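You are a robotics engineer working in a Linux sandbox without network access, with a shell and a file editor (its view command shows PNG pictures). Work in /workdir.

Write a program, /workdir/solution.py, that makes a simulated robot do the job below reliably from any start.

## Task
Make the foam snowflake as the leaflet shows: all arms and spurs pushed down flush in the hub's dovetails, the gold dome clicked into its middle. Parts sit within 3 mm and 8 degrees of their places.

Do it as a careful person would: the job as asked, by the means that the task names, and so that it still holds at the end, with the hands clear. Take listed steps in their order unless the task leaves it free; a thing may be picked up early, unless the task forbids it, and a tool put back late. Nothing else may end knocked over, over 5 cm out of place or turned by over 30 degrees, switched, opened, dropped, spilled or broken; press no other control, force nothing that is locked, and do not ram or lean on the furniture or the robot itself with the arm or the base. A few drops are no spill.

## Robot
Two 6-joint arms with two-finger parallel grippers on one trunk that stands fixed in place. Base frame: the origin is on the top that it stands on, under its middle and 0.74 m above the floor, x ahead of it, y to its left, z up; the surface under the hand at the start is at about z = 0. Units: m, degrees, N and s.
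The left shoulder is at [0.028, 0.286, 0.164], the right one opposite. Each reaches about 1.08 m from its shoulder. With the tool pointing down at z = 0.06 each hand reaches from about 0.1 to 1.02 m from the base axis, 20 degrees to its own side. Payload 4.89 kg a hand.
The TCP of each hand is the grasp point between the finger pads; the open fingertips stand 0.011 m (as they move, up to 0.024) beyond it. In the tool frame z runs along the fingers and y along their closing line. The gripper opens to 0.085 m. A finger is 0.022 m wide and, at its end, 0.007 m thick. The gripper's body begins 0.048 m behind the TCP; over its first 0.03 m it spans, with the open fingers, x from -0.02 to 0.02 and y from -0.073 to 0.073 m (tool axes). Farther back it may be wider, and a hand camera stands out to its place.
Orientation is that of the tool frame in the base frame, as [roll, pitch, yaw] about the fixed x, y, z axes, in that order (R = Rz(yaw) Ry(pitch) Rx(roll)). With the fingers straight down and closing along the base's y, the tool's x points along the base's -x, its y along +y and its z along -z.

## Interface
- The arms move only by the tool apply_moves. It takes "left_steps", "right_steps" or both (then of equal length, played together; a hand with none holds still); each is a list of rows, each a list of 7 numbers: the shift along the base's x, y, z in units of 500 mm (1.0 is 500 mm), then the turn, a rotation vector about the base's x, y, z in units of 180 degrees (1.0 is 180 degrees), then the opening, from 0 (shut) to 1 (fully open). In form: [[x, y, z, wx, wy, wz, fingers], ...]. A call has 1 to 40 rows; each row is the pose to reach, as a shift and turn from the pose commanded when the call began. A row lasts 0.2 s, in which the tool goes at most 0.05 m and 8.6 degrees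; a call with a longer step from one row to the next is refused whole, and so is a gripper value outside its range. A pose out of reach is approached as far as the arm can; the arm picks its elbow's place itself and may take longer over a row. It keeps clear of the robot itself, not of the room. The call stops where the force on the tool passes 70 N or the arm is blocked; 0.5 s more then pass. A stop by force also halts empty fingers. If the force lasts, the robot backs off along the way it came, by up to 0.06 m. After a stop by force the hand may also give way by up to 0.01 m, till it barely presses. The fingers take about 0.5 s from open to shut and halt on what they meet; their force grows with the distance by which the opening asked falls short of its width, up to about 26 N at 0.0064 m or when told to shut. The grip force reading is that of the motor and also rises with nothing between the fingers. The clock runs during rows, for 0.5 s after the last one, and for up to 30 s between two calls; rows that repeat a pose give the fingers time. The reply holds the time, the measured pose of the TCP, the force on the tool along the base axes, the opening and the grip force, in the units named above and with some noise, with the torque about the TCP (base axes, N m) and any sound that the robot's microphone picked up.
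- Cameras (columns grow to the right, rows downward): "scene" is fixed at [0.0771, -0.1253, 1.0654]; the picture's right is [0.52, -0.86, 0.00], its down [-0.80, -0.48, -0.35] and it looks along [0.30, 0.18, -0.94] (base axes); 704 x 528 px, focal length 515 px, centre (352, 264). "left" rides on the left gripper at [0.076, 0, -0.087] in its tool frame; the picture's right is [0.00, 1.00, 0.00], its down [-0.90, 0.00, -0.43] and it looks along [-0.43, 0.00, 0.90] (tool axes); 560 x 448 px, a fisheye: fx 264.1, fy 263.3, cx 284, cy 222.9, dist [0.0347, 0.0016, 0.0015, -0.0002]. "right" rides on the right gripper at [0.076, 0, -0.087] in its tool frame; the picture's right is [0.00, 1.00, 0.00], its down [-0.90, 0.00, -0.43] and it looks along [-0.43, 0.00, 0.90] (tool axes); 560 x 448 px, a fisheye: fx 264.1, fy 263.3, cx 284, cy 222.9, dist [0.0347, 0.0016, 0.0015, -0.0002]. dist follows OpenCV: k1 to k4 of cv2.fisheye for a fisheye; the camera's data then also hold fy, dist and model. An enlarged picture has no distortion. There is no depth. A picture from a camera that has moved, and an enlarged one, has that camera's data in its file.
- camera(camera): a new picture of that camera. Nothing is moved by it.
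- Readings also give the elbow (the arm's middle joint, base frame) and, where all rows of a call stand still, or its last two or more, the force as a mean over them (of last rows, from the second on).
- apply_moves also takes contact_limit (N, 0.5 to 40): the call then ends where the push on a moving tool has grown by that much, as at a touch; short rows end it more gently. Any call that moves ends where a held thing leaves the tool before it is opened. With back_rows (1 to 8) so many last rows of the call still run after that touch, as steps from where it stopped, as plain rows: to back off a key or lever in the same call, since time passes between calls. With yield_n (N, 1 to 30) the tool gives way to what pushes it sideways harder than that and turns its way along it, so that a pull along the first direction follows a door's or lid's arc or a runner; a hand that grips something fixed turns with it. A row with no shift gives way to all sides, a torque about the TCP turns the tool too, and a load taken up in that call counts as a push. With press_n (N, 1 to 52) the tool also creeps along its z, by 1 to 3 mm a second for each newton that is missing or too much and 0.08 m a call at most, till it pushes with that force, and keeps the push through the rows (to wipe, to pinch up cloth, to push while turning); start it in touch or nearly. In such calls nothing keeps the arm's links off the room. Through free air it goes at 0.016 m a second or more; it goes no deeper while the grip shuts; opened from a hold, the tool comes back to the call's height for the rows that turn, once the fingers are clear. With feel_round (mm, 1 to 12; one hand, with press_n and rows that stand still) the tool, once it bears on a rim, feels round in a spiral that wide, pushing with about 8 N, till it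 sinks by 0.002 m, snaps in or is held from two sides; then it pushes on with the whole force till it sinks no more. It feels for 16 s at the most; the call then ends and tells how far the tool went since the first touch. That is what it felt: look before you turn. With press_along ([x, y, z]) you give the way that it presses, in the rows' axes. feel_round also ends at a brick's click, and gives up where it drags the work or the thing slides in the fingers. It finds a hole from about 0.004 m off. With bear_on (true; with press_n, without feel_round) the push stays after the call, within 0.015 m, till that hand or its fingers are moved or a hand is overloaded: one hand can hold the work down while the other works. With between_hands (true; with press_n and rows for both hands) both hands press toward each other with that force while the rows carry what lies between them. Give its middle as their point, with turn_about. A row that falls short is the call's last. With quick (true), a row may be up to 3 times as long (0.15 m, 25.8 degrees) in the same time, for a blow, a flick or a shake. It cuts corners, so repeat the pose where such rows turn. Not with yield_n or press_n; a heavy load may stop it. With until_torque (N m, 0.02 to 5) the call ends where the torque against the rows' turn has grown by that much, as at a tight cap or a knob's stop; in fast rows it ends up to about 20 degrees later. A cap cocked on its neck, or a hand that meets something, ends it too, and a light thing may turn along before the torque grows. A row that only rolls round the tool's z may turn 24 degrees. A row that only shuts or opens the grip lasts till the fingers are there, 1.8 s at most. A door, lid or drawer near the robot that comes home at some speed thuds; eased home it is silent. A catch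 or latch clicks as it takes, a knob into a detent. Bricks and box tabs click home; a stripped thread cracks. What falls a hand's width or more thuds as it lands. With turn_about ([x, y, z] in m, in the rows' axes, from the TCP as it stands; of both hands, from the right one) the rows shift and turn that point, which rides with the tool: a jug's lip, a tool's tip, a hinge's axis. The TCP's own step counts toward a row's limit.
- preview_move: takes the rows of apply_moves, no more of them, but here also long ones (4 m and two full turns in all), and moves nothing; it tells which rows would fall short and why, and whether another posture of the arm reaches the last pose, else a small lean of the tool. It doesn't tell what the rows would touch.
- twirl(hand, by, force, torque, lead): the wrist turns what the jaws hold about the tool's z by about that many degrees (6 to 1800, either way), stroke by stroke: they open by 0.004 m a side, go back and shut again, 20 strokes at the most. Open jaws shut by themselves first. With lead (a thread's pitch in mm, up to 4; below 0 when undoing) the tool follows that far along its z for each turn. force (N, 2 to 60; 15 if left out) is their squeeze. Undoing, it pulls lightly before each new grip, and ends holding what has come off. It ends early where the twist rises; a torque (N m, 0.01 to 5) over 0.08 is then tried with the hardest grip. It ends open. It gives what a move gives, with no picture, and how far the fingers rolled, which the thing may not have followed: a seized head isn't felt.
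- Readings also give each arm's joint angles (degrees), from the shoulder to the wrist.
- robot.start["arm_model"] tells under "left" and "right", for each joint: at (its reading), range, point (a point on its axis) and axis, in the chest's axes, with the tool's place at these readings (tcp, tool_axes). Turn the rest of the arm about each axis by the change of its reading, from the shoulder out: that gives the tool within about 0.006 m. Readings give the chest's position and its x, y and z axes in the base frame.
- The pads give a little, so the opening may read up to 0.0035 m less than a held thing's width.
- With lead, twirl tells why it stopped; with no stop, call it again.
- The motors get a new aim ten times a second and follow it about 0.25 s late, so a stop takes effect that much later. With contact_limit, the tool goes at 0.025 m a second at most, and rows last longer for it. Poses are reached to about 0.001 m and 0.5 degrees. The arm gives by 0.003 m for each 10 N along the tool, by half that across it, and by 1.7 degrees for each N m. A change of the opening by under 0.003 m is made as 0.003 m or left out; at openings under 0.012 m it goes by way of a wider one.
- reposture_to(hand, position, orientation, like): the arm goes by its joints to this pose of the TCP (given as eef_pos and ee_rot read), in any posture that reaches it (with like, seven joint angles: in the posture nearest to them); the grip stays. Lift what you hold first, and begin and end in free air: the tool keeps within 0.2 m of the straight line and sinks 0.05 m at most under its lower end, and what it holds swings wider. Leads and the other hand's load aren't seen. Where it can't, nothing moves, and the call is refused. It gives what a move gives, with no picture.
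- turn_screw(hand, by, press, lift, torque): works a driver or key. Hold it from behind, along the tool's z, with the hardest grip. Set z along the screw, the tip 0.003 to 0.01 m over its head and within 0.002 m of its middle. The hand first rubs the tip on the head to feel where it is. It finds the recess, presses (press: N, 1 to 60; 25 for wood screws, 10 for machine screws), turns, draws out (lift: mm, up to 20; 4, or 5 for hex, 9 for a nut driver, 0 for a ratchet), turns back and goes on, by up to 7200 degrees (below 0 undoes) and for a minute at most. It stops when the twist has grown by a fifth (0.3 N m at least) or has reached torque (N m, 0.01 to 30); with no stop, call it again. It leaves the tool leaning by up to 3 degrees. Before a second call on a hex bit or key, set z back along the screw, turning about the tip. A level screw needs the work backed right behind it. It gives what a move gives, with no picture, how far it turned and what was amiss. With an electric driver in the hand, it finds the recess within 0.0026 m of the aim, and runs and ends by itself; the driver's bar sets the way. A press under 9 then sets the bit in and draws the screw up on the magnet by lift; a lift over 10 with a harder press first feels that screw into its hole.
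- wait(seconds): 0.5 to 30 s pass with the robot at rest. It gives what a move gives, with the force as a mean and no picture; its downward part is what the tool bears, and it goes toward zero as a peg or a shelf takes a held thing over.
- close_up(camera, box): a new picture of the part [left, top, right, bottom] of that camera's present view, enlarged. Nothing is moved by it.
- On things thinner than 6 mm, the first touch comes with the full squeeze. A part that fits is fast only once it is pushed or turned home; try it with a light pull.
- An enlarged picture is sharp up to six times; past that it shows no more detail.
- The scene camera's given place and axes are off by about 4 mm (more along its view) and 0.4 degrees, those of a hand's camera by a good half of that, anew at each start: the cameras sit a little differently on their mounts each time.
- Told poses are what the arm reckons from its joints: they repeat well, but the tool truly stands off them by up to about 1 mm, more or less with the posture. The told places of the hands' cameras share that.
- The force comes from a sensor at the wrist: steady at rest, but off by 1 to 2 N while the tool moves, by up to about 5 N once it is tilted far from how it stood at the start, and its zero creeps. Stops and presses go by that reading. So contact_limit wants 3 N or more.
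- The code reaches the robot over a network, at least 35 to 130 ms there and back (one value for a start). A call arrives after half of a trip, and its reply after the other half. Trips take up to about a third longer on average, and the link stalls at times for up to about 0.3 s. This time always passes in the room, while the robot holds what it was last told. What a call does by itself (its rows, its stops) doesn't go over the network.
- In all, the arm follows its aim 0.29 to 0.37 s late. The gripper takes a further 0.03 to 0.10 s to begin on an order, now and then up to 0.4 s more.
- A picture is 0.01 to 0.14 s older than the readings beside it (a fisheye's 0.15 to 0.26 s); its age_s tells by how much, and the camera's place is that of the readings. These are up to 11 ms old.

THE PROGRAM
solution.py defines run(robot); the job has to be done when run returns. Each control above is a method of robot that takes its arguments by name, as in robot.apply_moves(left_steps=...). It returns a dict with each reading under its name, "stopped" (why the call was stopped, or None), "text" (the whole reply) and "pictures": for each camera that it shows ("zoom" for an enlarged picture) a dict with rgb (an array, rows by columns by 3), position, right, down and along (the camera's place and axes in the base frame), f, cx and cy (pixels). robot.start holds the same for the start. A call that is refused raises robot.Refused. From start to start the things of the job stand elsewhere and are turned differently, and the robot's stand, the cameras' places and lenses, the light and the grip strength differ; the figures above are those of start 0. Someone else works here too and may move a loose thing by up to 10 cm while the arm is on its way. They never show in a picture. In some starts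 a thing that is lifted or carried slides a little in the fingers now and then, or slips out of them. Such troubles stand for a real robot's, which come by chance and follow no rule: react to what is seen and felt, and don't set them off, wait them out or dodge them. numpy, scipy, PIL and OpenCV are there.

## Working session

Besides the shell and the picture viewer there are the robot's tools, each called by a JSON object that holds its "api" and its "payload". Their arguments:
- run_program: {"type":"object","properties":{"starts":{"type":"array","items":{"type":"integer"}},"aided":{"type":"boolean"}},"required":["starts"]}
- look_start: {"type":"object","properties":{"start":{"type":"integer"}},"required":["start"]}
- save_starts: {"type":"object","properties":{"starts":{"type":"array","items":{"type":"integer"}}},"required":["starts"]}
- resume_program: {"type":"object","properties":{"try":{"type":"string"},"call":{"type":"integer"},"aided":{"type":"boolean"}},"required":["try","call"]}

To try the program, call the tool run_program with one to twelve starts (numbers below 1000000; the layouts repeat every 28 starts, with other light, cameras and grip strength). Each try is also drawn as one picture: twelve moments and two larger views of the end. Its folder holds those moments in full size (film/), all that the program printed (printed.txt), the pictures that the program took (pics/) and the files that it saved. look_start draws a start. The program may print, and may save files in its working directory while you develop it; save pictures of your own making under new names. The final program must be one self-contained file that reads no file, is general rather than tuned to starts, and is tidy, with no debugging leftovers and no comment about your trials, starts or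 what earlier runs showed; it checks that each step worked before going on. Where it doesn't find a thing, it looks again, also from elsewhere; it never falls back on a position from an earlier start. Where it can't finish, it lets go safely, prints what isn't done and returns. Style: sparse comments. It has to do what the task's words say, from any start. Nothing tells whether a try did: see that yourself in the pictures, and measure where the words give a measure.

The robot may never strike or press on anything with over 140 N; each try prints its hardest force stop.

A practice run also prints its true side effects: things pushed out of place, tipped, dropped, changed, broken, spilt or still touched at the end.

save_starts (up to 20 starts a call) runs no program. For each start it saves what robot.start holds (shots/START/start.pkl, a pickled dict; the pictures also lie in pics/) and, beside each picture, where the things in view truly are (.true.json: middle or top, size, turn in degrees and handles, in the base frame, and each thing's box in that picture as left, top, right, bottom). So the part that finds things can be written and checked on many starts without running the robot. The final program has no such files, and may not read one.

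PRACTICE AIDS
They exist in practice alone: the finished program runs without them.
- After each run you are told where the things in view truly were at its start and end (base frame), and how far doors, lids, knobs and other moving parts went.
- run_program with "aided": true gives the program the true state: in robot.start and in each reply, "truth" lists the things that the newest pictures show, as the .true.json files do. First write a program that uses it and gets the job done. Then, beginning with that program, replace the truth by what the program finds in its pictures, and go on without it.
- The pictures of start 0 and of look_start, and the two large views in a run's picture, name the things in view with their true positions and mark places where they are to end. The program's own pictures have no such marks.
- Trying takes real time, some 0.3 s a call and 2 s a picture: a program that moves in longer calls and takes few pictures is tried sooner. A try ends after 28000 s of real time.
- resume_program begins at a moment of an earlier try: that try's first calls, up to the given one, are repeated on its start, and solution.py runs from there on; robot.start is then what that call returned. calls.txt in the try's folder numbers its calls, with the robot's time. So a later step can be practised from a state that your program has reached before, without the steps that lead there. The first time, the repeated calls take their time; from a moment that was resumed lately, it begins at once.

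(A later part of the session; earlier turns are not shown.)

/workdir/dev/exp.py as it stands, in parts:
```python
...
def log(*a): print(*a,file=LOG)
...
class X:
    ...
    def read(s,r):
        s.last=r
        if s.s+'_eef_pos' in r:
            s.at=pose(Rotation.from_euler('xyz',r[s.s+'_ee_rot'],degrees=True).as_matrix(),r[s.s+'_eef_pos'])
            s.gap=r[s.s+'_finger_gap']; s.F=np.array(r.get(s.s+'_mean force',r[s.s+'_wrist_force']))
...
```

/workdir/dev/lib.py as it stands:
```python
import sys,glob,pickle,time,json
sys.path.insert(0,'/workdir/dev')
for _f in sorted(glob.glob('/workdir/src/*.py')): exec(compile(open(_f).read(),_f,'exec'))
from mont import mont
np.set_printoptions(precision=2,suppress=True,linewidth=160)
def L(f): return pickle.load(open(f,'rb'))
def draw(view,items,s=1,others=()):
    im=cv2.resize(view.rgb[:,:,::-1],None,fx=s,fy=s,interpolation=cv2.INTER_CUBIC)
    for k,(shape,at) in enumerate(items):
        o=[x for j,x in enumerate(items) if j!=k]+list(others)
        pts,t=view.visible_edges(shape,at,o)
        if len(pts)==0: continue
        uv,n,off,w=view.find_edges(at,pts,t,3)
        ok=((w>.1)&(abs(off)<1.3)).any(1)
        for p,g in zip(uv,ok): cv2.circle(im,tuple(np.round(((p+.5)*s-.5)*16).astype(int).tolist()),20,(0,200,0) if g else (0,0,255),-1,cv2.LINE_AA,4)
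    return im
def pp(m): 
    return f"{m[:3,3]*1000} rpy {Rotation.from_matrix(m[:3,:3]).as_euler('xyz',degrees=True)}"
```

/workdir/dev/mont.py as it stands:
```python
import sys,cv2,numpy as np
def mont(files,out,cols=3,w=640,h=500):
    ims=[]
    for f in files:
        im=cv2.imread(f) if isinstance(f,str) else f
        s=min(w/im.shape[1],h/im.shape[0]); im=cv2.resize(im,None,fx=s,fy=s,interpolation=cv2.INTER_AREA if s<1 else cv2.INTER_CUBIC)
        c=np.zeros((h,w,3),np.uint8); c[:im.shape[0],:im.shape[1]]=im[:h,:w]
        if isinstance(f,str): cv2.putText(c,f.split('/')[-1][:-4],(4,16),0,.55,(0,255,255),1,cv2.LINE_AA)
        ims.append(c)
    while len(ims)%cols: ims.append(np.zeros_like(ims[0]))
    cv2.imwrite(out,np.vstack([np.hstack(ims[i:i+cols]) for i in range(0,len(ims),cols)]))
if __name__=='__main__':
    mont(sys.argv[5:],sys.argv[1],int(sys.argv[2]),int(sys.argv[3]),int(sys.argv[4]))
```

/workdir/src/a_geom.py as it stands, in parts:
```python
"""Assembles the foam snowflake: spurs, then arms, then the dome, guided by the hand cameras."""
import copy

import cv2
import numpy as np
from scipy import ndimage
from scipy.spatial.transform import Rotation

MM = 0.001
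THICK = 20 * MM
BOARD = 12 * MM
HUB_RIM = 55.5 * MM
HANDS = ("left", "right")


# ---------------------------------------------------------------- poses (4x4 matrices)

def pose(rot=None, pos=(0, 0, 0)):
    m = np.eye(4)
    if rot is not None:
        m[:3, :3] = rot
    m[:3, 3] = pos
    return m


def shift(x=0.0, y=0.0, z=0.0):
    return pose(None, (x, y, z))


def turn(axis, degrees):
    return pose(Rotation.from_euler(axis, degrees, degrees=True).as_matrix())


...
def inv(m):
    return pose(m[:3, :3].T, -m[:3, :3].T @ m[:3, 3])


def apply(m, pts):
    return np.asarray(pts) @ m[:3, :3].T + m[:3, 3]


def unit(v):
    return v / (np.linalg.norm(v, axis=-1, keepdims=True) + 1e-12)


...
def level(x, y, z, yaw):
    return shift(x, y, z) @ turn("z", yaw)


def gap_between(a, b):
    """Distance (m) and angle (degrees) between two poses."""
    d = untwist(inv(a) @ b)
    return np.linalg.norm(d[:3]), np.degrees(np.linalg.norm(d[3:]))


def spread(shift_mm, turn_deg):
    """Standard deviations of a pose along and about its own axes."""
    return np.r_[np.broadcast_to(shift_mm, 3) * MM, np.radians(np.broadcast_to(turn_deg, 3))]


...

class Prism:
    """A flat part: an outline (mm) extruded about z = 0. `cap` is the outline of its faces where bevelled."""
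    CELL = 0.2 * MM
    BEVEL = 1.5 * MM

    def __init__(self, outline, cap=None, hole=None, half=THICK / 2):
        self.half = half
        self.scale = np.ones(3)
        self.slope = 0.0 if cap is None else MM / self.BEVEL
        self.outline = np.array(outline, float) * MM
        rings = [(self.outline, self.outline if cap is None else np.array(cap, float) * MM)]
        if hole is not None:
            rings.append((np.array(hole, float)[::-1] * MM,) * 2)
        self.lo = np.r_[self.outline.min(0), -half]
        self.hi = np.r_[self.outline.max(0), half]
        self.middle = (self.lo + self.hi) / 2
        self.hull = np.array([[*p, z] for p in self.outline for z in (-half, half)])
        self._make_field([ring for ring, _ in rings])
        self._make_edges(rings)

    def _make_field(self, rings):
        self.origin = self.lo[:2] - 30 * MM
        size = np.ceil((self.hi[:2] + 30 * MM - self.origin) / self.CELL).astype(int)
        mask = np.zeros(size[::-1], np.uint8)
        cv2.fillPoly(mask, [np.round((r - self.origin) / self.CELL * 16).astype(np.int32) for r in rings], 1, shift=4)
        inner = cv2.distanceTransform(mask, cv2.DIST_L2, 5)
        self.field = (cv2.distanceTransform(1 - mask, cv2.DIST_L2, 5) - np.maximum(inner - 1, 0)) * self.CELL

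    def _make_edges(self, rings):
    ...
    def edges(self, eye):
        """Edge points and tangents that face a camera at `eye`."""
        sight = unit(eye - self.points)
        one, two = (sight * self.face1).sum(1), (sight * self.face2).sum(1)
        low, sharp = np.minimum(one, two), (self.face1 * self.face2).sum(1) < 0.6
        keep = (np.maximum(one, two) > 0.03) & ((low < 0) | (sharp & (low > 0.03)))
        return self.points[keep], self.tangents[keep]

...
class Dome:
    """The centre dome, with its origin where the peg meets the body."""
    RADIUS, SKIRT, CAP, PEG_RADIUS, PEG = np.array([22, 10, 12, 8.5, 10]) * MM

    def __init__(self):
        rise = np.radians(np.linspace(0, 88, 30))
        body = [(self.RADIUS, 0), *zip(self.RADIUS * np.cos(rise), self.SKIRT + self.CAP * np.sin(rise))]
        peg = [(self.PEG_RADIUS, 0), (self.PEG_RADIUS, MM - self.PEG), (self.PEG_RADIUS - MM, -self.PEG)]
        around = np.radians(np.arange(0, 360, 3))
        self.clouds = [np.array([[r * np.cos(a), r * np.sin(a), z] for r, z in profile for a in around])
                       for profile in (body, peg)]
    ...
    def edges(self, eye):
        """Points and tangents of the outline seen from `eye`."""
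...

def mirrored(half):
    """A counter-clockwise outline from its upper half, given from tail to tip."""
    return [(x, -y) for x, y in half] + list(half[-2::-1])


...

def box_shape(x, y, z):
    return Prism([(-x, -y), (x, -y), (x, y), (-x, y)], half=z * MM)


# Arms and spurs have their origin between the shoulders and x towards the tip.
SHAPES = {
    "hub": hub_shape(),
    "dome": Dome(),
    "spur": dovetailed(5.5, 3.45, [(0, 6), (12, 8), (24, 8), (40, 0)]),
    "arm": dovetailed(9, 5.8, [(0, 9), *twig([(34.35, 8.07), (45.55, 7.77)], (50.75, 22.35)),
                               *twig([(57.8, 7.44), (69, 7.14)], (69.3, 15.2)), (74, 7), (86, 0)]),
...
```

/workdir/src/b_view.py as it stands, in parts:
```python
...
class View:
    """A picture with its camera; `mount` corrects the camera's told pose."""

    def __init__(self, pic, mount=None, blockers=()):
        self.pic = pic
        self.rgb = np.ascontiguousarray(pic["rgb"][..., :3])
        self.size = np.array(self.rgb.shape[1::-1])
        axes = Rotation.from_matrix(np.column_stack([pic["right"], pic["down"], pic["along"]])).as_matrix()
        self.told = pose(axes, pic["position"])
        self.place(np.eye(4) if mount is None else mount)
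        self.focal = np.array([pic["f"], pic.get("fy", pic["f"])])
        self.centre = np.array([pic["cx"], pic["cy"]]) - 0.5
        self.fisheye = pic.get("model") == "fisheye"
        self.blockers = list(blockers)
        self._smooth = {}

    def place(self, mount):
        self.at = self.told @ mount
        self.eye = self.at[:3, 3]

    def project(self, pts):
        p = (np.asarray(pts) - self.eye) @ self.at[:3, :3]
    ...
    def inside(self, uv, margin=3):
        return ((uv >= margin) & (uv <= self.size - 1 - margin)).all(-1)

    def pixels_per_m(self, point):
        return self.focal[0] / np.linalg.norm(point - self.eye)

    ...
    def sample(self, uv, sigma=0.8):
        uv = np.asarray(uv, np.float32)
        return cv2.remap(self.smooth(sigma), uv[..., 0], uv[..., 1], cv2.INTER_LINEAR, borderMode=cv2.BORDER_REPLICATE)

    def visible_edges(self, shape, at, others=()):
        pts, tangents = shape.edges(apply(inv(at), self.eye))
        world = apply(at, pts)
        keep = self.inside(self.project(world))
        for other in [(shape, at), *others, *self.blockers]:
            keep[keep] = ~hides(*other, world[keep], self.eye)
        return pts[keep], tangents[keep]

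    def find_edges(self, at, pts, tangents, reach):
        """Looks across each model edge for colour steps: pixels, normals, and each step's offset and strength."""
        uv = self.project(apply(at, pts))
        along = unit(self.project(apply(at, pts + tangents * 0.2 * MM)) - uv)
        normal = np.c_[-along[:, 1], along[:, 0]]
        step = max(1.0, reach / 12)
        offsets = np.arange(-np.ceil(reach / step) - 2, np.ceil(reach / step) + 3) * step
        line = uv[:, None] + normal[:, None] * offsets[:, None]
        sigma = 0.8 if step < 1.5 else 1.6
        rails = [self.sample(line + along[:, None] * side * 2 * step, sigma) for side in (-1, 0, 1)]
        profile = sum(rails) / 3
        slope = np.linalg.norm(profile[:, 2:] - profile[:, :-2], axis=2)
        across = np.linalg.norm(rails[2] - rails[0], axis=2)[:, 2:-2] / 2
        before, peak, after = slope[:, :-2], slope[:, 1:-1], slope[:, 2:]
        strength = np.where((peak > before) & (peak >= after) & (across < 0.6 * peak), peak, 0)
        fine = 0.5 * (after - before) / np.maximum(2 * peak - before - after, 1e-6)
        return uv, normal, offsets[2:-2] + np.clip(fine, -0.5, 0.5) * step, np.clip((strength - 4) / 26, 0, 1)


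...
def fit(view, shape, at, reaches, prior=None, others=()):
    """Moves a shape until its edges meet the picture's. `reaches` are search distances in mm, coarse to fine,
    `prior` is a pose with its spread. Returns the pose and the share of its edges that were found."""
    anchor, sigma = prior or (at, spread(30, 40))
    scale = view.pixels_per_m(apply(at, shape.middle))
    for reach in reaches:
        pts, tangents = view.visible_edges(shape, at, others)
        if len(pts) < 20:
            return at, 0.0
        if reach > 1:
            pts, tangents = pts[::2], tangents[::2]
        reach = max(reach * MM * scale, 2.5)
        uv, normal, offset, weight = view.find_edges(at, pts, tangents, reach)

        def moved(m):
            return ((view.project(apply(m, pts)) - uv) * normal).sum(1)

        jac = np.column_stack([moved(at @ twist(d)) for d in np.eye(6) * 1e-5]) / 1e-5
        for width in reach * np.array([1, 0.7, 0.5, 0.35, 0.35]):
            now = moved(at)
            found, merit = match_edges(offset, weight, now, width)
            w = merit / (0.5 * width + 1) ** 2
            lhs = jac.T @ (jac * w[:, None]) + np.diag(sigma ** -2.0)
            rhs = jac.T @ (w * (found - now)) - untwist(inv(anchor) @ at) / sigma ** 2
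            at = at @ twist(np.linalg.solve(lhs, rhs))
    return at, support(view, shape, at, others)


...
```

{"api": "resume_program", "payload": {"try": "008_start9", "call": 102}}

```text
start 9: the program ran to its end; ended at 238 s after 76 calls; force stops 0; side effects: none; picture: runs/010_start9/film.png
truly, at the start (base frame, m): snowflake arm middle [0.29, 0.361, 0.022], turned 97.0 degrees; snowflake spur middle [0.339, 0.149, 0.022], turned 68.0 degrees; snowflake arm middle [0.219, -0.107, 0.022], turned -80.0 degrees; snowflake spur middle [0.174, 0.081, 0.01], turned 117.0 degrees; snowflake arm middle [0.17, 0.256, 0.01], turned 65.0 degrees; snowflake spur middle [0.236, 0.013, 0.022], turned -98.0 degrees; snowflake arm middle [0.358, -0.142, 0.022], turned 154.0 degrees; snowflake spur middle [0.317, -0.282, 0.022], turned -80.0 degrees; snowflake arm middle [0.479, 0.323, 0.022], turned 170.0 degrees; snowflake spur middle [0.506, 0.082, 0.022], turned -119.0 degrees; snowflake arm middle [0.443, -0.316, 0.022], turned -31.0 degrees; snowflake spur middle [0.201, -0.297, 0.008], turned 94.0 degrees; centre dome middle [0.539, -0.331, 0.028], turned -99.0 degrees; snowflake leaflet middle [0.636, -0.02, 0.145], turned -90.0 degrees; snowflake kit board middle [0.479, -0.02, 0.012], turned -90.0 degrees; snowflake hub middle [0.377, -0.02, 0.022], turned -90.0 degrees
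truly, at the end (base frame, m): snowflake arm middle [0.29, 0.361, 0.022], turned 97.0 degrees; snowflake spur middle [0.339, 0.149, 0.022], turned 68.0 degrees; snowflake arm middle [0.22, -0.107, 0.022], turned -80.0 degrees; snowflake spur middle [0.174, 0.081, 0.01], turned 117.0 degrees; snowflake arm middle [0.17, 0.256, 0.01], turned 65.0 degrees; snowflake spur middle [0.236, 0.013, 0.022], turned -98.0 degrees; snowflake arm middle [0.377, 0.072, 0.022], turned 90.0 degrees; snowflake spur middle [0.446, -0.02, 0.022], turned 1.0 degrees; snowflake arm middle [0.479, 0.323, 0.022], turned 170.0 degrees; snowflake spur middle [0.506, 0.082, 0.022], turned -119.0 degrees; snowflake arm middle [0.443, -0.316, 0.022], turned -31.0 degrees; snowflake spur middle [0.201, -0.297, 0.008], turned 94.0 degrees; centre dome middle [0.377, -0.02, 0.038], turned -100.0 degrees; snowflake hub middle [0.377, -0.02, 0.022], turned -90.0 degrees; snowflake kit board middle [0.479, -0.02, 0.012], turned -90.0 degrees; snowflake leaflet middle [0.636, -0.02, 0.145], turned -90.0 degrees
```

```bash
cd /workdir; cut -c1-260 runs/010_start9/log.txt
```

```text
t: 136.9
left_eef_pos: [0.4502, 0.4199, 0.3295]
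left_ee_rot: [179.9, 0.0, -179.9]
left_wrist_force: [0.3, -0.2, -0.2]
left_mean force: [0.28, -0.24, -0.2]
left_torque: [0.03, 0.02, 0.01]
left_finger_gap: 0.0853
left_grasp_force: 0.0
left_joint angles: [-20.0, -17.2, 0.0, 106.9, 89.8, 90.1, -19.9]
left_elbow: [-0.0563, 0.371, 0.5699]
right_eef_pos: [0.3765, 0.0501, 0.0803]
right_ee_rot: [180.0, 0.1, -90.0]
right_wrist_force: [0.3, -0.2, -0.3]
right_mean force: [0.24, -0.34, -0.15]
right_torque: [0.02, 0.06, 0.01]
right_finger_gap: 0.0504
right_grasp_force: 0.1
right_joint angles: [42.3, 19.5, 0.0, 108.6, 128.2, 89.9, -47.7]
right_elbow: [0.1602, -0.3188, 0.5651]
chest position: [-0.0, -0.0002, 0.1639]
chest axes: [[1.0, 0.0, 0.0], [0.0, 1.0, 0.0], [0.0, 0.0, 1.0]]
['stopped', 'text', 't', 'left_eef_pos', 'left_ee_rot', 'left_wrist_force', 'left_mean force', 'left_torque', 'left_finger_gap', 'left_grasp_force', 'left_joint angles', 'left_elbow', 'right_eef_pos', 'right_ee_rot', 'right_wrist_force', 'right_mean force', 'r
  out [0.17 0.45 0.15] rpy [0.05 0.12 0.19] 0.95 0.78 hubz 0.02257069824887751
go [377.5  53.5  39.3] err [-0.1 -0.1  0.   0.1 -0.   0. ] F [ 0.41 -0.3   0.33] T [0.03, 0.08, 0.02] gap 0.0136 4.5 
go [377.3  53.5  41.3] err [0.  0.2 0.  0.  0.  0. ] F [ 0.44 -0.56 -0.02] T [0.11, 0.09, 0.02] gap 0.0136 5.0 
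go [377.6  53.7  43.1] err [-0.2 -0.3  0.2  0.   0.   0. ] F [ 0.02 -0.15 -0.12] T [0.01, -0.01, 0.03] gap 0.0136 5.3 
  pull0 [-1.57  2.5   3.87] rpy [18.58  0.39 -0.65] 0.54 0.80 hubz 0.022310559859979723
go [377.   30.8  55.5] err [  0.7   0.  -11.2  -0.   -0.1  -0. ] F [-0.2 -0.1  3.8] T [-0.08, 0.06, 0.02] gap 0.0 12.6 stopped in row 7 (right hand): the force on the tool changed by as much as was asked; the commanded pose now lies on the row's line, as far a
t: 152.9
left_eef_pos: [0.4502, 0.42, 0.3295]
left_ee_rot: [179.9, 0.0, -179.9]
left_wrist_force: [0.1, -0.2, -0.1]
left_torque: [0.03, -0.01, 0.01]
left_finger_gap: 0.0853
left_grasp_force: 0.0
left_joint angles: [-20.0, -17.2, 0.0, 106.9, 89.8, 90.1, -19.9]
left_elbow: [-0.056, 0.3701, 0.5701]
right_eef_pos: [0.377, 0.0308, 0.0555]
right_ee_rot: [180.0, 0.1, -90.0]
right_wrist_force: [-0.2, -0.1, 3.8]
right_torque: [-0.08, 0.06, 0.02]
right_finger_gap: 0.0
right_grasp_force: 12.6
right_joint angles: [40.7, 20.1, 0.0, 112.6, 132.7, 89.9, -49.3]
right_elbow: [0.166, -0.3189, 0.5629]
right joints allow a turn about the tool's z of: [220.0, -120.0]
chest position: [-0.0, -0.0002, 0.1639]
chest axes: [[1.0, 0.0, 0.0001], [0.0, 1.0, 0.0], [-0.0001, 0.0, 1.0]]
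stopped in row 7 (right hand): the force on the tool changed by as much as was asked; the commanded pose now lies on the row's line, as far along as the tool got
go [376.9  30.6  54.9] err [ 0.2  0.1  0.6 -0.1 -0.   0. ] F [-0.37 -0.4   3.3 ] T [-0.05, 0.06, 0.01] gap 0.0 15.9 
  pressed [0.08 0.47 0.22] rpy [0.02 0.18 0.62] 0.95 0.82 hubz 0.022485749786967223
go [376.9  53.5  39.6] err [-0.   0.   0.1  0.   0.   0. ] F [0.6  0.1  0.69] T [0.02, 0.06, 0.02] gap 0.0132 5.7 
go [377.2  53.5  41.5] err [-0.  -0.3  0.1  0.   0.   0. ] F [0.52 0.3  0.43] T [-0.13, 0.09, -0.01] gap 0.0132 5.5 
go [377.1  53.4  43.5] err [ 0.1  0.1 -0.   0.   0.   0. ] F [0.23 0.26 0.41] T [-0.08, 0.06, 0.01] gap 0.0132 5.2 
  pull1 [-0.45  0.44  0.32] rpy [ 2.5  -2.46  0.74] 0.45 0.80 hubz 0.022430072050610223
dome [ 540.86 -330.47   21.05] rpy [  0.27  -0.32 -18.83] 0.6650423407554626
go [ 541.4 -330.6   46.5] err [ 0.   0.  -0.5  0.   0.   0. ] F [ 0.2  -0.16  0.47] T [0.02, 0.02, 0.0] gap 0.0435 22.9 
inh [-0.15  0.43 25.41] rpy [179.94   0.2  180.  ] 0.94 0.84
  rel [38.81  0.03 38.94] rpy [ 0.06 -0.01  0.15]
inh [-0.04  0.39 25.69] rpy [-180.      0.26  180.  ] 0.94 0.93
  rel [ 0.66 -0.13 23.56] rpy [0.12 0.04 0.15]
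  d [-0.55  0.67 19.46] [0.   0.41 0.19]
  d [-0.75  0.67 18.16] [-0.05  0.24  0.34]
  d [-0.46  0.77 17.76] [ 0.01 -0.11  1.4 ]
  d [-0.46  0.77 17.66] [-0.08 -0.23  3.12]
  d [-0.26  0.91 17.56] [-0.29 -0.48  5.46]
  d [-0.01  0.07 14.46] [0.45 0.03 0.87]
  d [-0.11 -0.23 13.36] [0.16 0.18 0.01]
  d [-0.02 -0.03 12.46] [ 0.2   0.28 -0.11]
  d [ 0.08  0.07 11.46] [0.45 0.07 0.08]
  d [ 0.18  0.07 10.16] [0.56 0.08 0.19]
  d [0.03 0.07 9.56] [0.32 0.05 1.06]
  d [0.13 0.13 9.46] [0.18 0.05 2.7 ]
go [378.6 -20.4  57. ] err [ 0.1 -0.2  0.7 -0.  -0.1  0.5] F [0.24 0.09 0.55] T [-0.07, 0.03, 0.04] gap 0.0603 0.1 
dome [ 1.32 -0.06  7.18] rpy [ 0.14 -0.1  -0.02] 0.9571428298950195 0.971049427986145
  p [378.5 -20.3  85.5] [0.46 0.24 0.31]
  p [378.7 -20.2  83.9] [0.2  0.24 0.26]
  p [378.5 -20.4  82.7] [0.16 0.34 0.09]
  p [378.7 -20.3  81.7] [ 0.02  0.16 -0.04]
  p [378.5 -20.   80.9] [0.03 0.01 0.53]
  p [378.4 -20.1  79.5] [0.   0.21 0.3 ]
  p [378.4 -20.1  78.7] [-0.2   0.21  2.47]
  p [378.6 -20.   78.5] [-0.56 -0.07  5.24]
  p [378.8 -19.9  78.4] [-0.98 -0.41  7.83]
  p [378.6 -19.7  78.3] [ 0.48 -0.41 10.  ]
  p [379.1 -19.3  78.2] [-1.51 -0.94 12.66]
  p [378.9 -19.1  78. ] [-0.44 -1.   14.75]
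  p [378.7 -19.9  77.3] [-0.95 -0.67 15.48] heard: snap
  p [378.8 -19.8  77.3] [-3.3  -2.43 18.06]
  p [378.8 -19.8  77.2] [-1.8  -2.94 22.51]
  p [378.8 -19.7  77.2] [-2.22 -3.36 24.9 ]
  p [378.9 -19.7  77.2] [-2.8  -3.79 27.56]
  p [378.9 -19.6  77.2] [-3.35 -4.23 30.11]
  p [379.  -19.5  77.1] [-3.88 -4.71 32.7 ]
  p [379.1 -19.4  77.1] [-4.92 -5.65 37.48]
go [377.7 -20.8 103.5] err [ 0.9 -0.4 14.8  0.2  0.   0.2] F [ 0.08  0.02 -0.24] T [-0.06, 0.11, 0.03] gap 0.0848 0.1 
dome [1.47 0.09 6.1 ] rpy [ 0.11 -0.07 -0.04] 0.98591548204422 0.9721886515617371
```

```bash
cd /workdir/runs/010_start9; python /workdir/dev/mont.py /tmp/m.png 3 520 420 apull0.png apull1.png apressed.png dhov1.png dout.png dpressed.png
```

```text
(no output)
```

View /tmp/m.png

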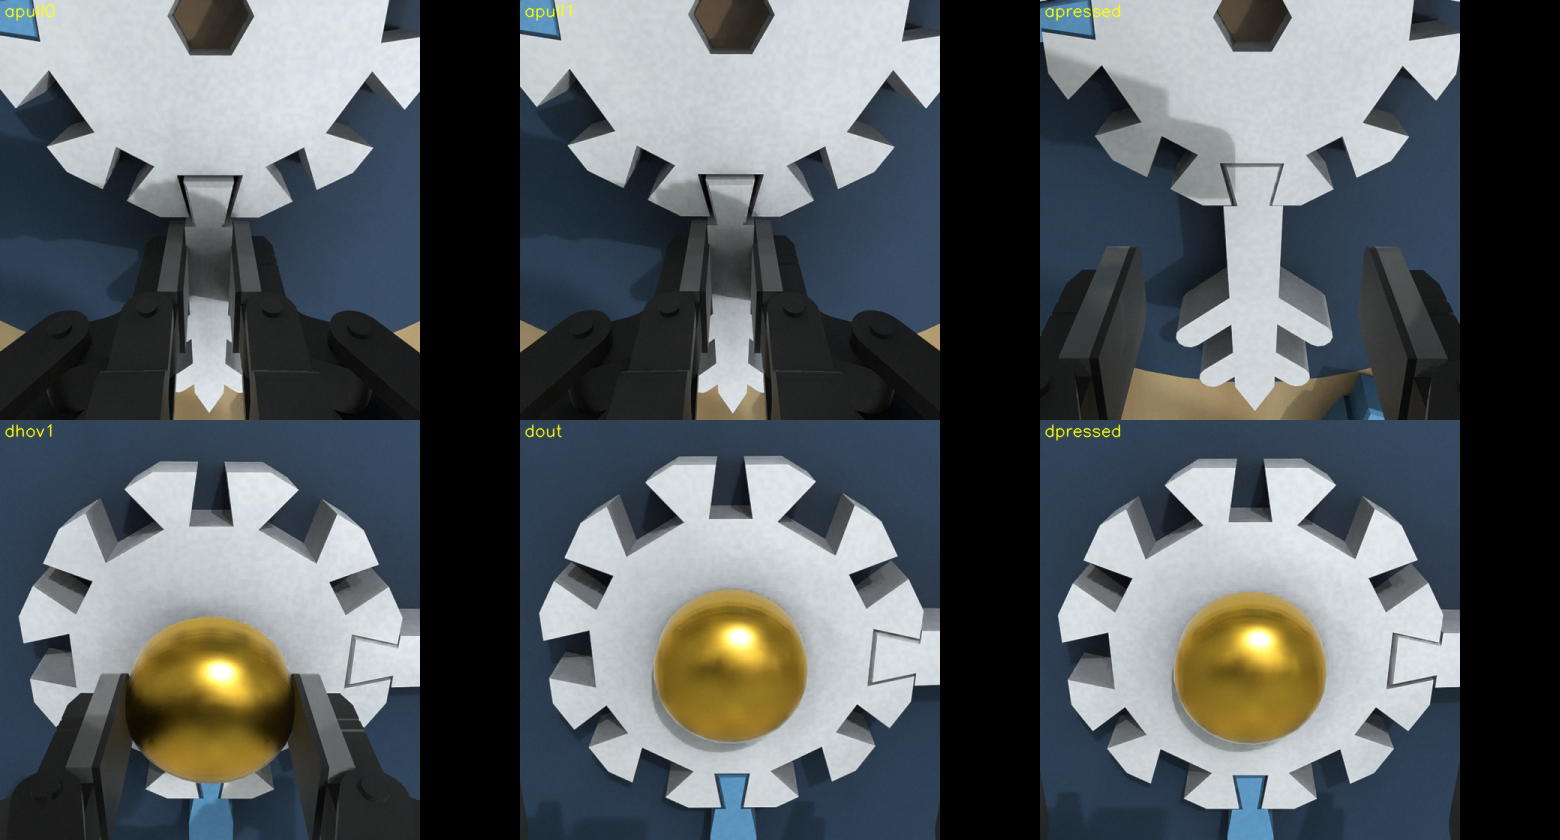

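```bash
cd /workdir; cat > dev/t4.py <<'EOF'
from lib import *
hub=level(.377,-.02,.022,0)
v=View(L('runs/010_start9/dpressed.pkl'))
placed=[(SHAPES['spur'],hub@shift(HUB_RIM)),(SHAPES['arm'],hub@turn('z',90)@shift(HUB_RIM))]
hb,s=fit(v,SHAPES['hub'],hub,[4,2,1,.5,.3],others=[(SHAPES['dome'],hub@shift(z=.01))]+placed); print(pp(hb),s)
# silhouette points
for R in (21.4,21.6,21.8,22):
  for sk,cap in ((10,12),(8,14),(6,16),(4,18),(2,20),(0.1,22)):
    Dome.RADIUS,Dome.SKIRT,Dome.CAP=R*MM,sk*MM,cap*MM
    D=Dome(); at=hb@shift(z=.01)
    m,sc=fit(v,D,at,[3,1.5,.7,.3],prior=(at,spread(5,.1)))
    print(R,sk,cap,(inv(hb)@m)[:3,3]*1000,'%.2f'%sc)
EOF
python dev/t4.py; cat shots/9/pics/000_scene.true.json | python -c "
import json,sys
for t in json.load(sys.stdin):
    if 'dome' in str(t): print(t)"; ls runs/004_start9 | head -60 | tr '\n' ' '
```

```text
[378.57 -19.82  22.57] rpy [-0.01 -0.1  -0.11] 0.9721886515617371
21.4 10 12 [-0.41  0.1   9.8 ] 0.99
21.4 8 14 [-1.21  0.11 12.27] 0.92
21.4 6 16 [-2.03  0.11 14.71] 0.82
21.4 4 18 [-2.78  0.14 16.98] 0.78
21.4 2 20 [-3.5   0.15 19.14] 0.78
21.4 0.1 22 [-4.12  0.13 20.98] 0.75
21.6 10 12 [0.23 0.09 8.55] 0.99
21.6 8 14 [-0.6   0.1  11.06] 0.90
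21.6 6 16 [-1.41  0.1  13.5 ] 0.80
21.6 4 18 [-2.17  0.14 15.78] 0.77
21.6 2 20 [-2.89  0.15 17.94] 0.78
21.6 0.1 22 [-3.52  0.12 19.8 ] 0.75
21.8 10 12 [0.87 0.09 7.29] 0.98
21.8 8 14 [0.01 0.09 9.85] 0.89
21.8 6 16 [-0.8   0.09 12.3 ] 0.79
21.8 4 18 [-1.57  0.12 14.61] 0.77
21.8 2 20 [-2.3   0.13 16.77] 0.78
21.8 0.1 22 [-2.9   0.11 18.57] 0.73
22 10 12 [1.51 0.1  6.02] 0.99
22 8 14 [0.61 0.06 8.69] 0.85
22 6 16 [-0.18  0.1  11.09] 0.78
22 4 18 [-0.95  0.13 13.39] 0.78
22 2 20 [-1.68  0.13 15.57] 0.78
22 0.1 22 [-2.29  0.1  17.38] 0.73
armf0.pkl armf0.png armf1.pkl armf1.png armz0.pkl armz0.png armz1.pkl armz1.png calls.txt domef0.pkl domef0.png domef1.pkl domef1.png domef2.pkl domef2.png domez0.pkl domez0.png domez1.pkl domez1.png domez2.pkl domez2.png film film.png grip0.2.pkl grip0.2.png grip0.5.pkl grip0.5.png grip0.pkl grip0.png gripz.pkl gripz.png hubf0.pkl hubf0.png hubf1.pkl hubf1.png hubf2.pkl hubf2.png hubf3.pkl hubf3.png hubf4.pkl hubf4.png hubz0.pkl hubz0.png hubz1.pkl hubz1.png hubz2.pkl hubz2.png hubz3.pkl hubz3.png hubz4.pkl hubz4.png pics printed.txt sc.pkl sc.png solution.py spurf0.pkl spurf0.png spurf1.pkl spurf1.png 
```

```bash
cd /workdir; python - <<'EOF'
import re
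s=open('src/a_geom.py').read()
s=s.replace('''import copy

import cv2
import numpy as np
from scipy import ndimage
from scipy.spatial.transform import Rotation

MM = 0.001
THICK = 20 * MM
BOARD = 12 * MM
HUB_RIM = 55.5 * MM
HANDS = ("left", "right")
''','''import copy
import functools
import itertools
from dataclasses import dataclass

import cv2
import numpy as np
from scipy.spatial.transform import Rotation

MM = 0.001
THICK = 20 * MM
BOARD = 12 * MM
HUB_RIM = 55.5 * MM
FLAKE_RADIUS = 142 * MM
FULL_OPENING = 85 * MM
''')
s=s.replace('''        self.hull = np.array([[*p, z] for p in self.outline for z in (-half, half)])
        self._make_field([ring for ring, _ in rings])
        self._make_edges(rings)
''','''        self._make_field([ring for ring, _ in rings])
        self._make_edges(rings)
        self.hull = np.r_[[[*p, z] for p in self.outline for z in self.lo[2:] * [1, -1]], self.points[::4]]
''')
s=s.replace('''    def __init__(self, outline, cap=None, hole=None, half=THICK / 2):
        self.half = half
''','''    def __init__(self, outline, cap=None, hole=None):
        self.half = THICK / 2
''').replace("self.outline.min(0), -half]","self.outline.min(0), -self.half]").replace("self.outline.max(0), half]","self.outline.max(0), self.half]")
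s=s.replace("np.array([22, 10, 12, 8.5, 10])","np.array([21.5, 9.7, 12.3, 8.5, 10])")
s=s.replace('''def box_shape(x, y, z):
    return Prism([(-x, -y), (x, -y), (x, y), (-x, y)], half=z * MM)


''','')
s=s.replace('''class Prism:
''','''class Box:
    """A box between two corners (mm), with points on its surface."""

    def __init__(self, a, b, spacing=20):
        self.lo, self.hi = np.minimum(a, b) * MM, np.maximum(a, b) * MM
        counts = np.ceil(np.abs(np.subtract(a, b)) / spacing).astype(int) + 1
        grid = np.stack(np.meshgrid(*map(np.linspace, self.lo, self.hi, counts)), -1).reshape(-1, 3)
        self.hull = grid[self.distance(grid) > -1e-9]

    def distance(self, pts):
        return np.maximum(self.lo - pts, pts - self.hi).max(-1)


class Prism:
''')
s=s.replace('''def mirrored(half):''','''def distances(pts, obstacles):
    """Each point's distance from the nearest of the (shape, pose) pairs."""
    return np.min([shape.distance(apply(inv(at), pts)) for shape, at in obstacles], axis=0)


def mirrored(half):''')
s=s.replace('''def gap_between(a, b):''','''def moved_to(m, point):
    return pose(m[:3, :3], point)


def gap_between(a, b):''')
open('src/a_geom.py','w').write(s)

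s=open('src/b_view.py').read()
s=s.replace('''    def __init__(self, pic, mount=None, blockers=()):
        self.pic = pic
        self.rgb = np.ascontiguousarray(pic["rgb"][..., :3])
        self.size = np.array(self.rgb.shape[1::-1])
        axes = Rotation.from_matrix(np.column_stack([pic["right"], pic["down"], pic["along"]])).as_matrix()
        self.told = pose(axes, pic["position"])
        self.place(np.eye(4) if mount is None else mount)
''','''    def __init__(self, pic, mount=np.eye(4), blockers=()):
        self.pic = pic
        self.rgb = np.ascontiguousarray(pic["rgb"][..., :3])
        self.size = np.array(self.rgb.shape[1::-1])
        axes = Rotation.from_matrix(np.column_stack([pic["right"], pic["down"], pic["along"]])).as_matrix()
        self.at = pose(axes, pic["position"]) @ mount
        self.eye = self.at[:3, 3]
''').replace('''    def place(self, mount):
        self.at = self.told @ mount
        self.eye = self.at[:3, 3]

''','')
s=s.replace('''    def visible_edges(self, shape, at, others=()):
        pts, tangents = shape.edges(apply(inv(at), self.eye))
''','''    def visible_edges(self, shape, at, others=(), every=1):
        pts, tangents = (a[::every] for a in shape.edges(apply(inv(at), self.eye)))
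''').replace('''    def find_edges(self, at, pts, tangents, reach):
        """Looks across each model edge for colour steps: pixels, normals, and each step's offset and strength."""
        uv = self.project(apply(at, pts))
        along = unit(self.project(apply(at, pts + tangents * 0.2 * MM)) - uv)
''','''    def project_edges(self, at, pts, tangents):
        uv = self.project(apply(at, pts))
        return uv, unit(self.project(apply(at, pts + tangents * 0.2 * MM)) - uv)

    def find_edges(self, at, pts, tangents, reach):
        """Looks across each model edge for colour steps: pixels, normals, and each step's offset and strength."""
        uv, along = self.project_edges(at, pts, tangents)
''').replace('''        pts, tangents = view.visible_edges(shape, at, others)
        if len(pts) < 20:
            return at, 0.0
        if reach > 1:
            pts, tangents = pts[::2], tangents[::2]
''','''        pts, tangents = view.visible_edges(shape, at, others, 2 if reach > 1 else 1)
        if len(pts) < 15:
            return at, 0.0
''')
s+='''

# ---------------------------------------------------------------- finding things

def edge_maps(view, scale, border):
    """Edge strength for eight directions, in the picture shrunk by `scale`."""
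    small = cv2.resize(view.rgb, None, fx=scale, fy=scale, interpolation=cv2.INTER_AREA)
    small = cv2.GaussianBlur(np.log(small.astype(np.float32) + 20), (0, 0), 0.7)
    gy, gx = np.gradient(small, axis=(0, 1))
    slopes = [np.linalg.norm(gy * np.cos(a) - gx * np.sin(a), axis=2) for a in np.arange(8) * np.pi / 8]
    maps = [np.float32(np.clip((slopes[k] - 1.5 * slopes[k - 4] - 0.01) / 0.07, 0, 1)) for k in range(8)]
    return [np.pad(cv2.GaussianBlur(cv2.dilate(m, None), (0, 0), 1), border) for m in maps]


def search(view, shape, guesses, reach, keep):
    """Slides each guessed pose level by up to `reach` mm to where it meets most edges; returns the best ones."""
    middle = apply(guesses[0], shape.middle)
    per_mm = view.pixels_per_m(middle) * MM
    scale = min(1.0, 1 / per_mm)
    r = int(reach * per_mm * scale)
    maps = edge_maps(view, scale, r + 1)
    found = []
    for at in guesses:
        uv, along = view.project_edges(at, *view.visible_edges(shape, at, every=3))
        if len(uv) < 15:
            continue
        cells = np.rint((uv + 0.5) * scale + 0.5).astype(int)
        bins = np.rint(np.arctan2(along[:, 1], along[:, 0]) * 8 / np.pi).astype(int) % 8
        total = sum(maps[k][v:v + 2 * r + 1, u:u + 2 * r + 1] for k, (u, v) in zip(bins, cells))
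        best = np.array(np.unravel_index(total.argmax(), total.shape))[::-1]
        probes = view.project(apply(at, shape.middle) + np.diag([MM, MM, 0]))
        slide = np.linalg.solve((probes[:2] - probes[2]).T, (best - r) / scale) * MM
        found.append((total.max() / len(uv), shift(*slide) @ at))
    return sorted(found, key=lambda item: -item[0])[:keep]


class TopView:
    """A wide picture redrawn as seen from above, in log colours."""
    CELL = 1.5 * MM

    def __init__(self, view, known=()):
        span = np.arange(-0.36, 0.36, self.CELL)
        self.grid = np.stack(np.meshgrid(view.eye[0] + span, view.eye[1] + span, [28 * MM]), -1)[:, :, 0]
        uv = view.project(self.grid)
        self.colour = np.log(view.sample(uv) + 8)
        cover = np.zeros(view.rgb.shape[:2], np.uint8)
        for shape, at in [*known, *view.blockers]:
            cv2.fillConvexPoly(cover, cv2.convexHull(np.int32(view.project(apply(at, shape.hull)))), 1)
        cover = cv2.remap(cv2.dilate(cover, None, iterations=2), np.float32(uv), None, cv2.INTER_NEAREST)
        self.free = view.inside(uv) & (cover == 0)

    def disc(self, radius):
        return cv2.getStructuringElement(cv2.MORPH_ELLIPSE, (2 * int(radius / self.CELL) + 1,) * 2)

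    def bright_discs(self, count=3):
        """Where something as large as the hub stands out white from a dark ground."""
        white = self.colour.min(2)
        inner, ring = np.float32(self.disc(38 * MM)), np.float32(self.disc(80 * MM))
        cv2.circle(ring, (len(ring) // 2,) * 2, int(60 * MM / self.CELL), 0, -1)
        contrast = (cv2.filter2D(white, -1, inner / inner.sum()) - cv2.filter2D(white, -1, ring / ring.sum())) * self.free
        peaks = (contrast == cv2.dilate(contrast, self.disc(30 * MM))) & (contrast > 0.2)
        return self.grid[peaks][np.argsort(-contrast[peaks])[:count]]

    def blobs(self):
        """Patches with the colour and size of a part, as (kind, place)."""
        bright = cv2.morphologyEx(self.colour[..., 2], cv2.MORPH_TOPHAT, self.disc(24 * MM)) > 0.18
        blueness = self.colour[..., 2] - self.colour[..., 0]
        for kind, (low, high), least, most in (("spur", BLUENESS["spur"], 200, 3000), ("arm", BLUENESS["arm"], 500, 8000),
                                               ("dome", BLUENESS["dome"], 400, 3500)):
            mask = self.free & (blueness > low) & (blueness < high) & (bright | (kind == "dome"))
            count, labels = cv2.connectedComponents(cv2.morphologyEx(np.uint8(mask), cv2.MORPH_OPEN, np.ones((3, 3))))
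            areas = np.bincount(labels.ravel()) * (self.CELL / MM) ** 2
            for label in range(1, count):
                if least < areas[label] < most:
                    yield kind, self.grid[labels == label].mean(0)


BLUENESS = {"spur": (0.33, 2), "arm": (-0.25, 0.3), "dome": (-9, -0.85)}
'''
open('src/b_view.py','w').write(s)
EOF
cat > dev/t5.py <<'EOF'
from lib import *
# colour statistics of true parts in the start pictures
import collections
st=collections.defaultdict(list)
for n in range(28):
    S=L(f'shots/{n}/start.pkl')
    for cam in ('left','right'):
        v=View(S['pictures'][cam]); tr=json.load(open(f'shots/{n}/pics/000_{cam}.true.json'))
        if n==0 and cam=='left': print(tr if isinstance(tr,dict) and 0 else str(tr)[:500])
EOF
python dev/t5.py
```

```text
{'time_s': 0.0, 'things': [{'name': 'snowflake arm', 'centre': [0.284, 0.366, 0.022], 'size': [0.1, 0.054, 0.02], 'yaw': -162.0, 'tilt': 0, 'foot_top_z': [0.012, 0.032], 'box': [418, -72, 489, -6]}, {'name': 'snowflake spur', 'centre': [0.186, 0.33, 0.01], 'size': [0.054, 0.016, 0.02], 'yaw': -30.0, 'tilt': 0, 'foot_top_z': [0.0, 0.02]}, {'name': 'snowflake arm', 'centre': [0.252, -0.106, 0.022], 'size': [0.1, 0.054, 0.02], 'yaw': -88.0, 'tilt': 0, 'foot_top_z': [0.012, 0.032], 'box': [69, -69, 
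```

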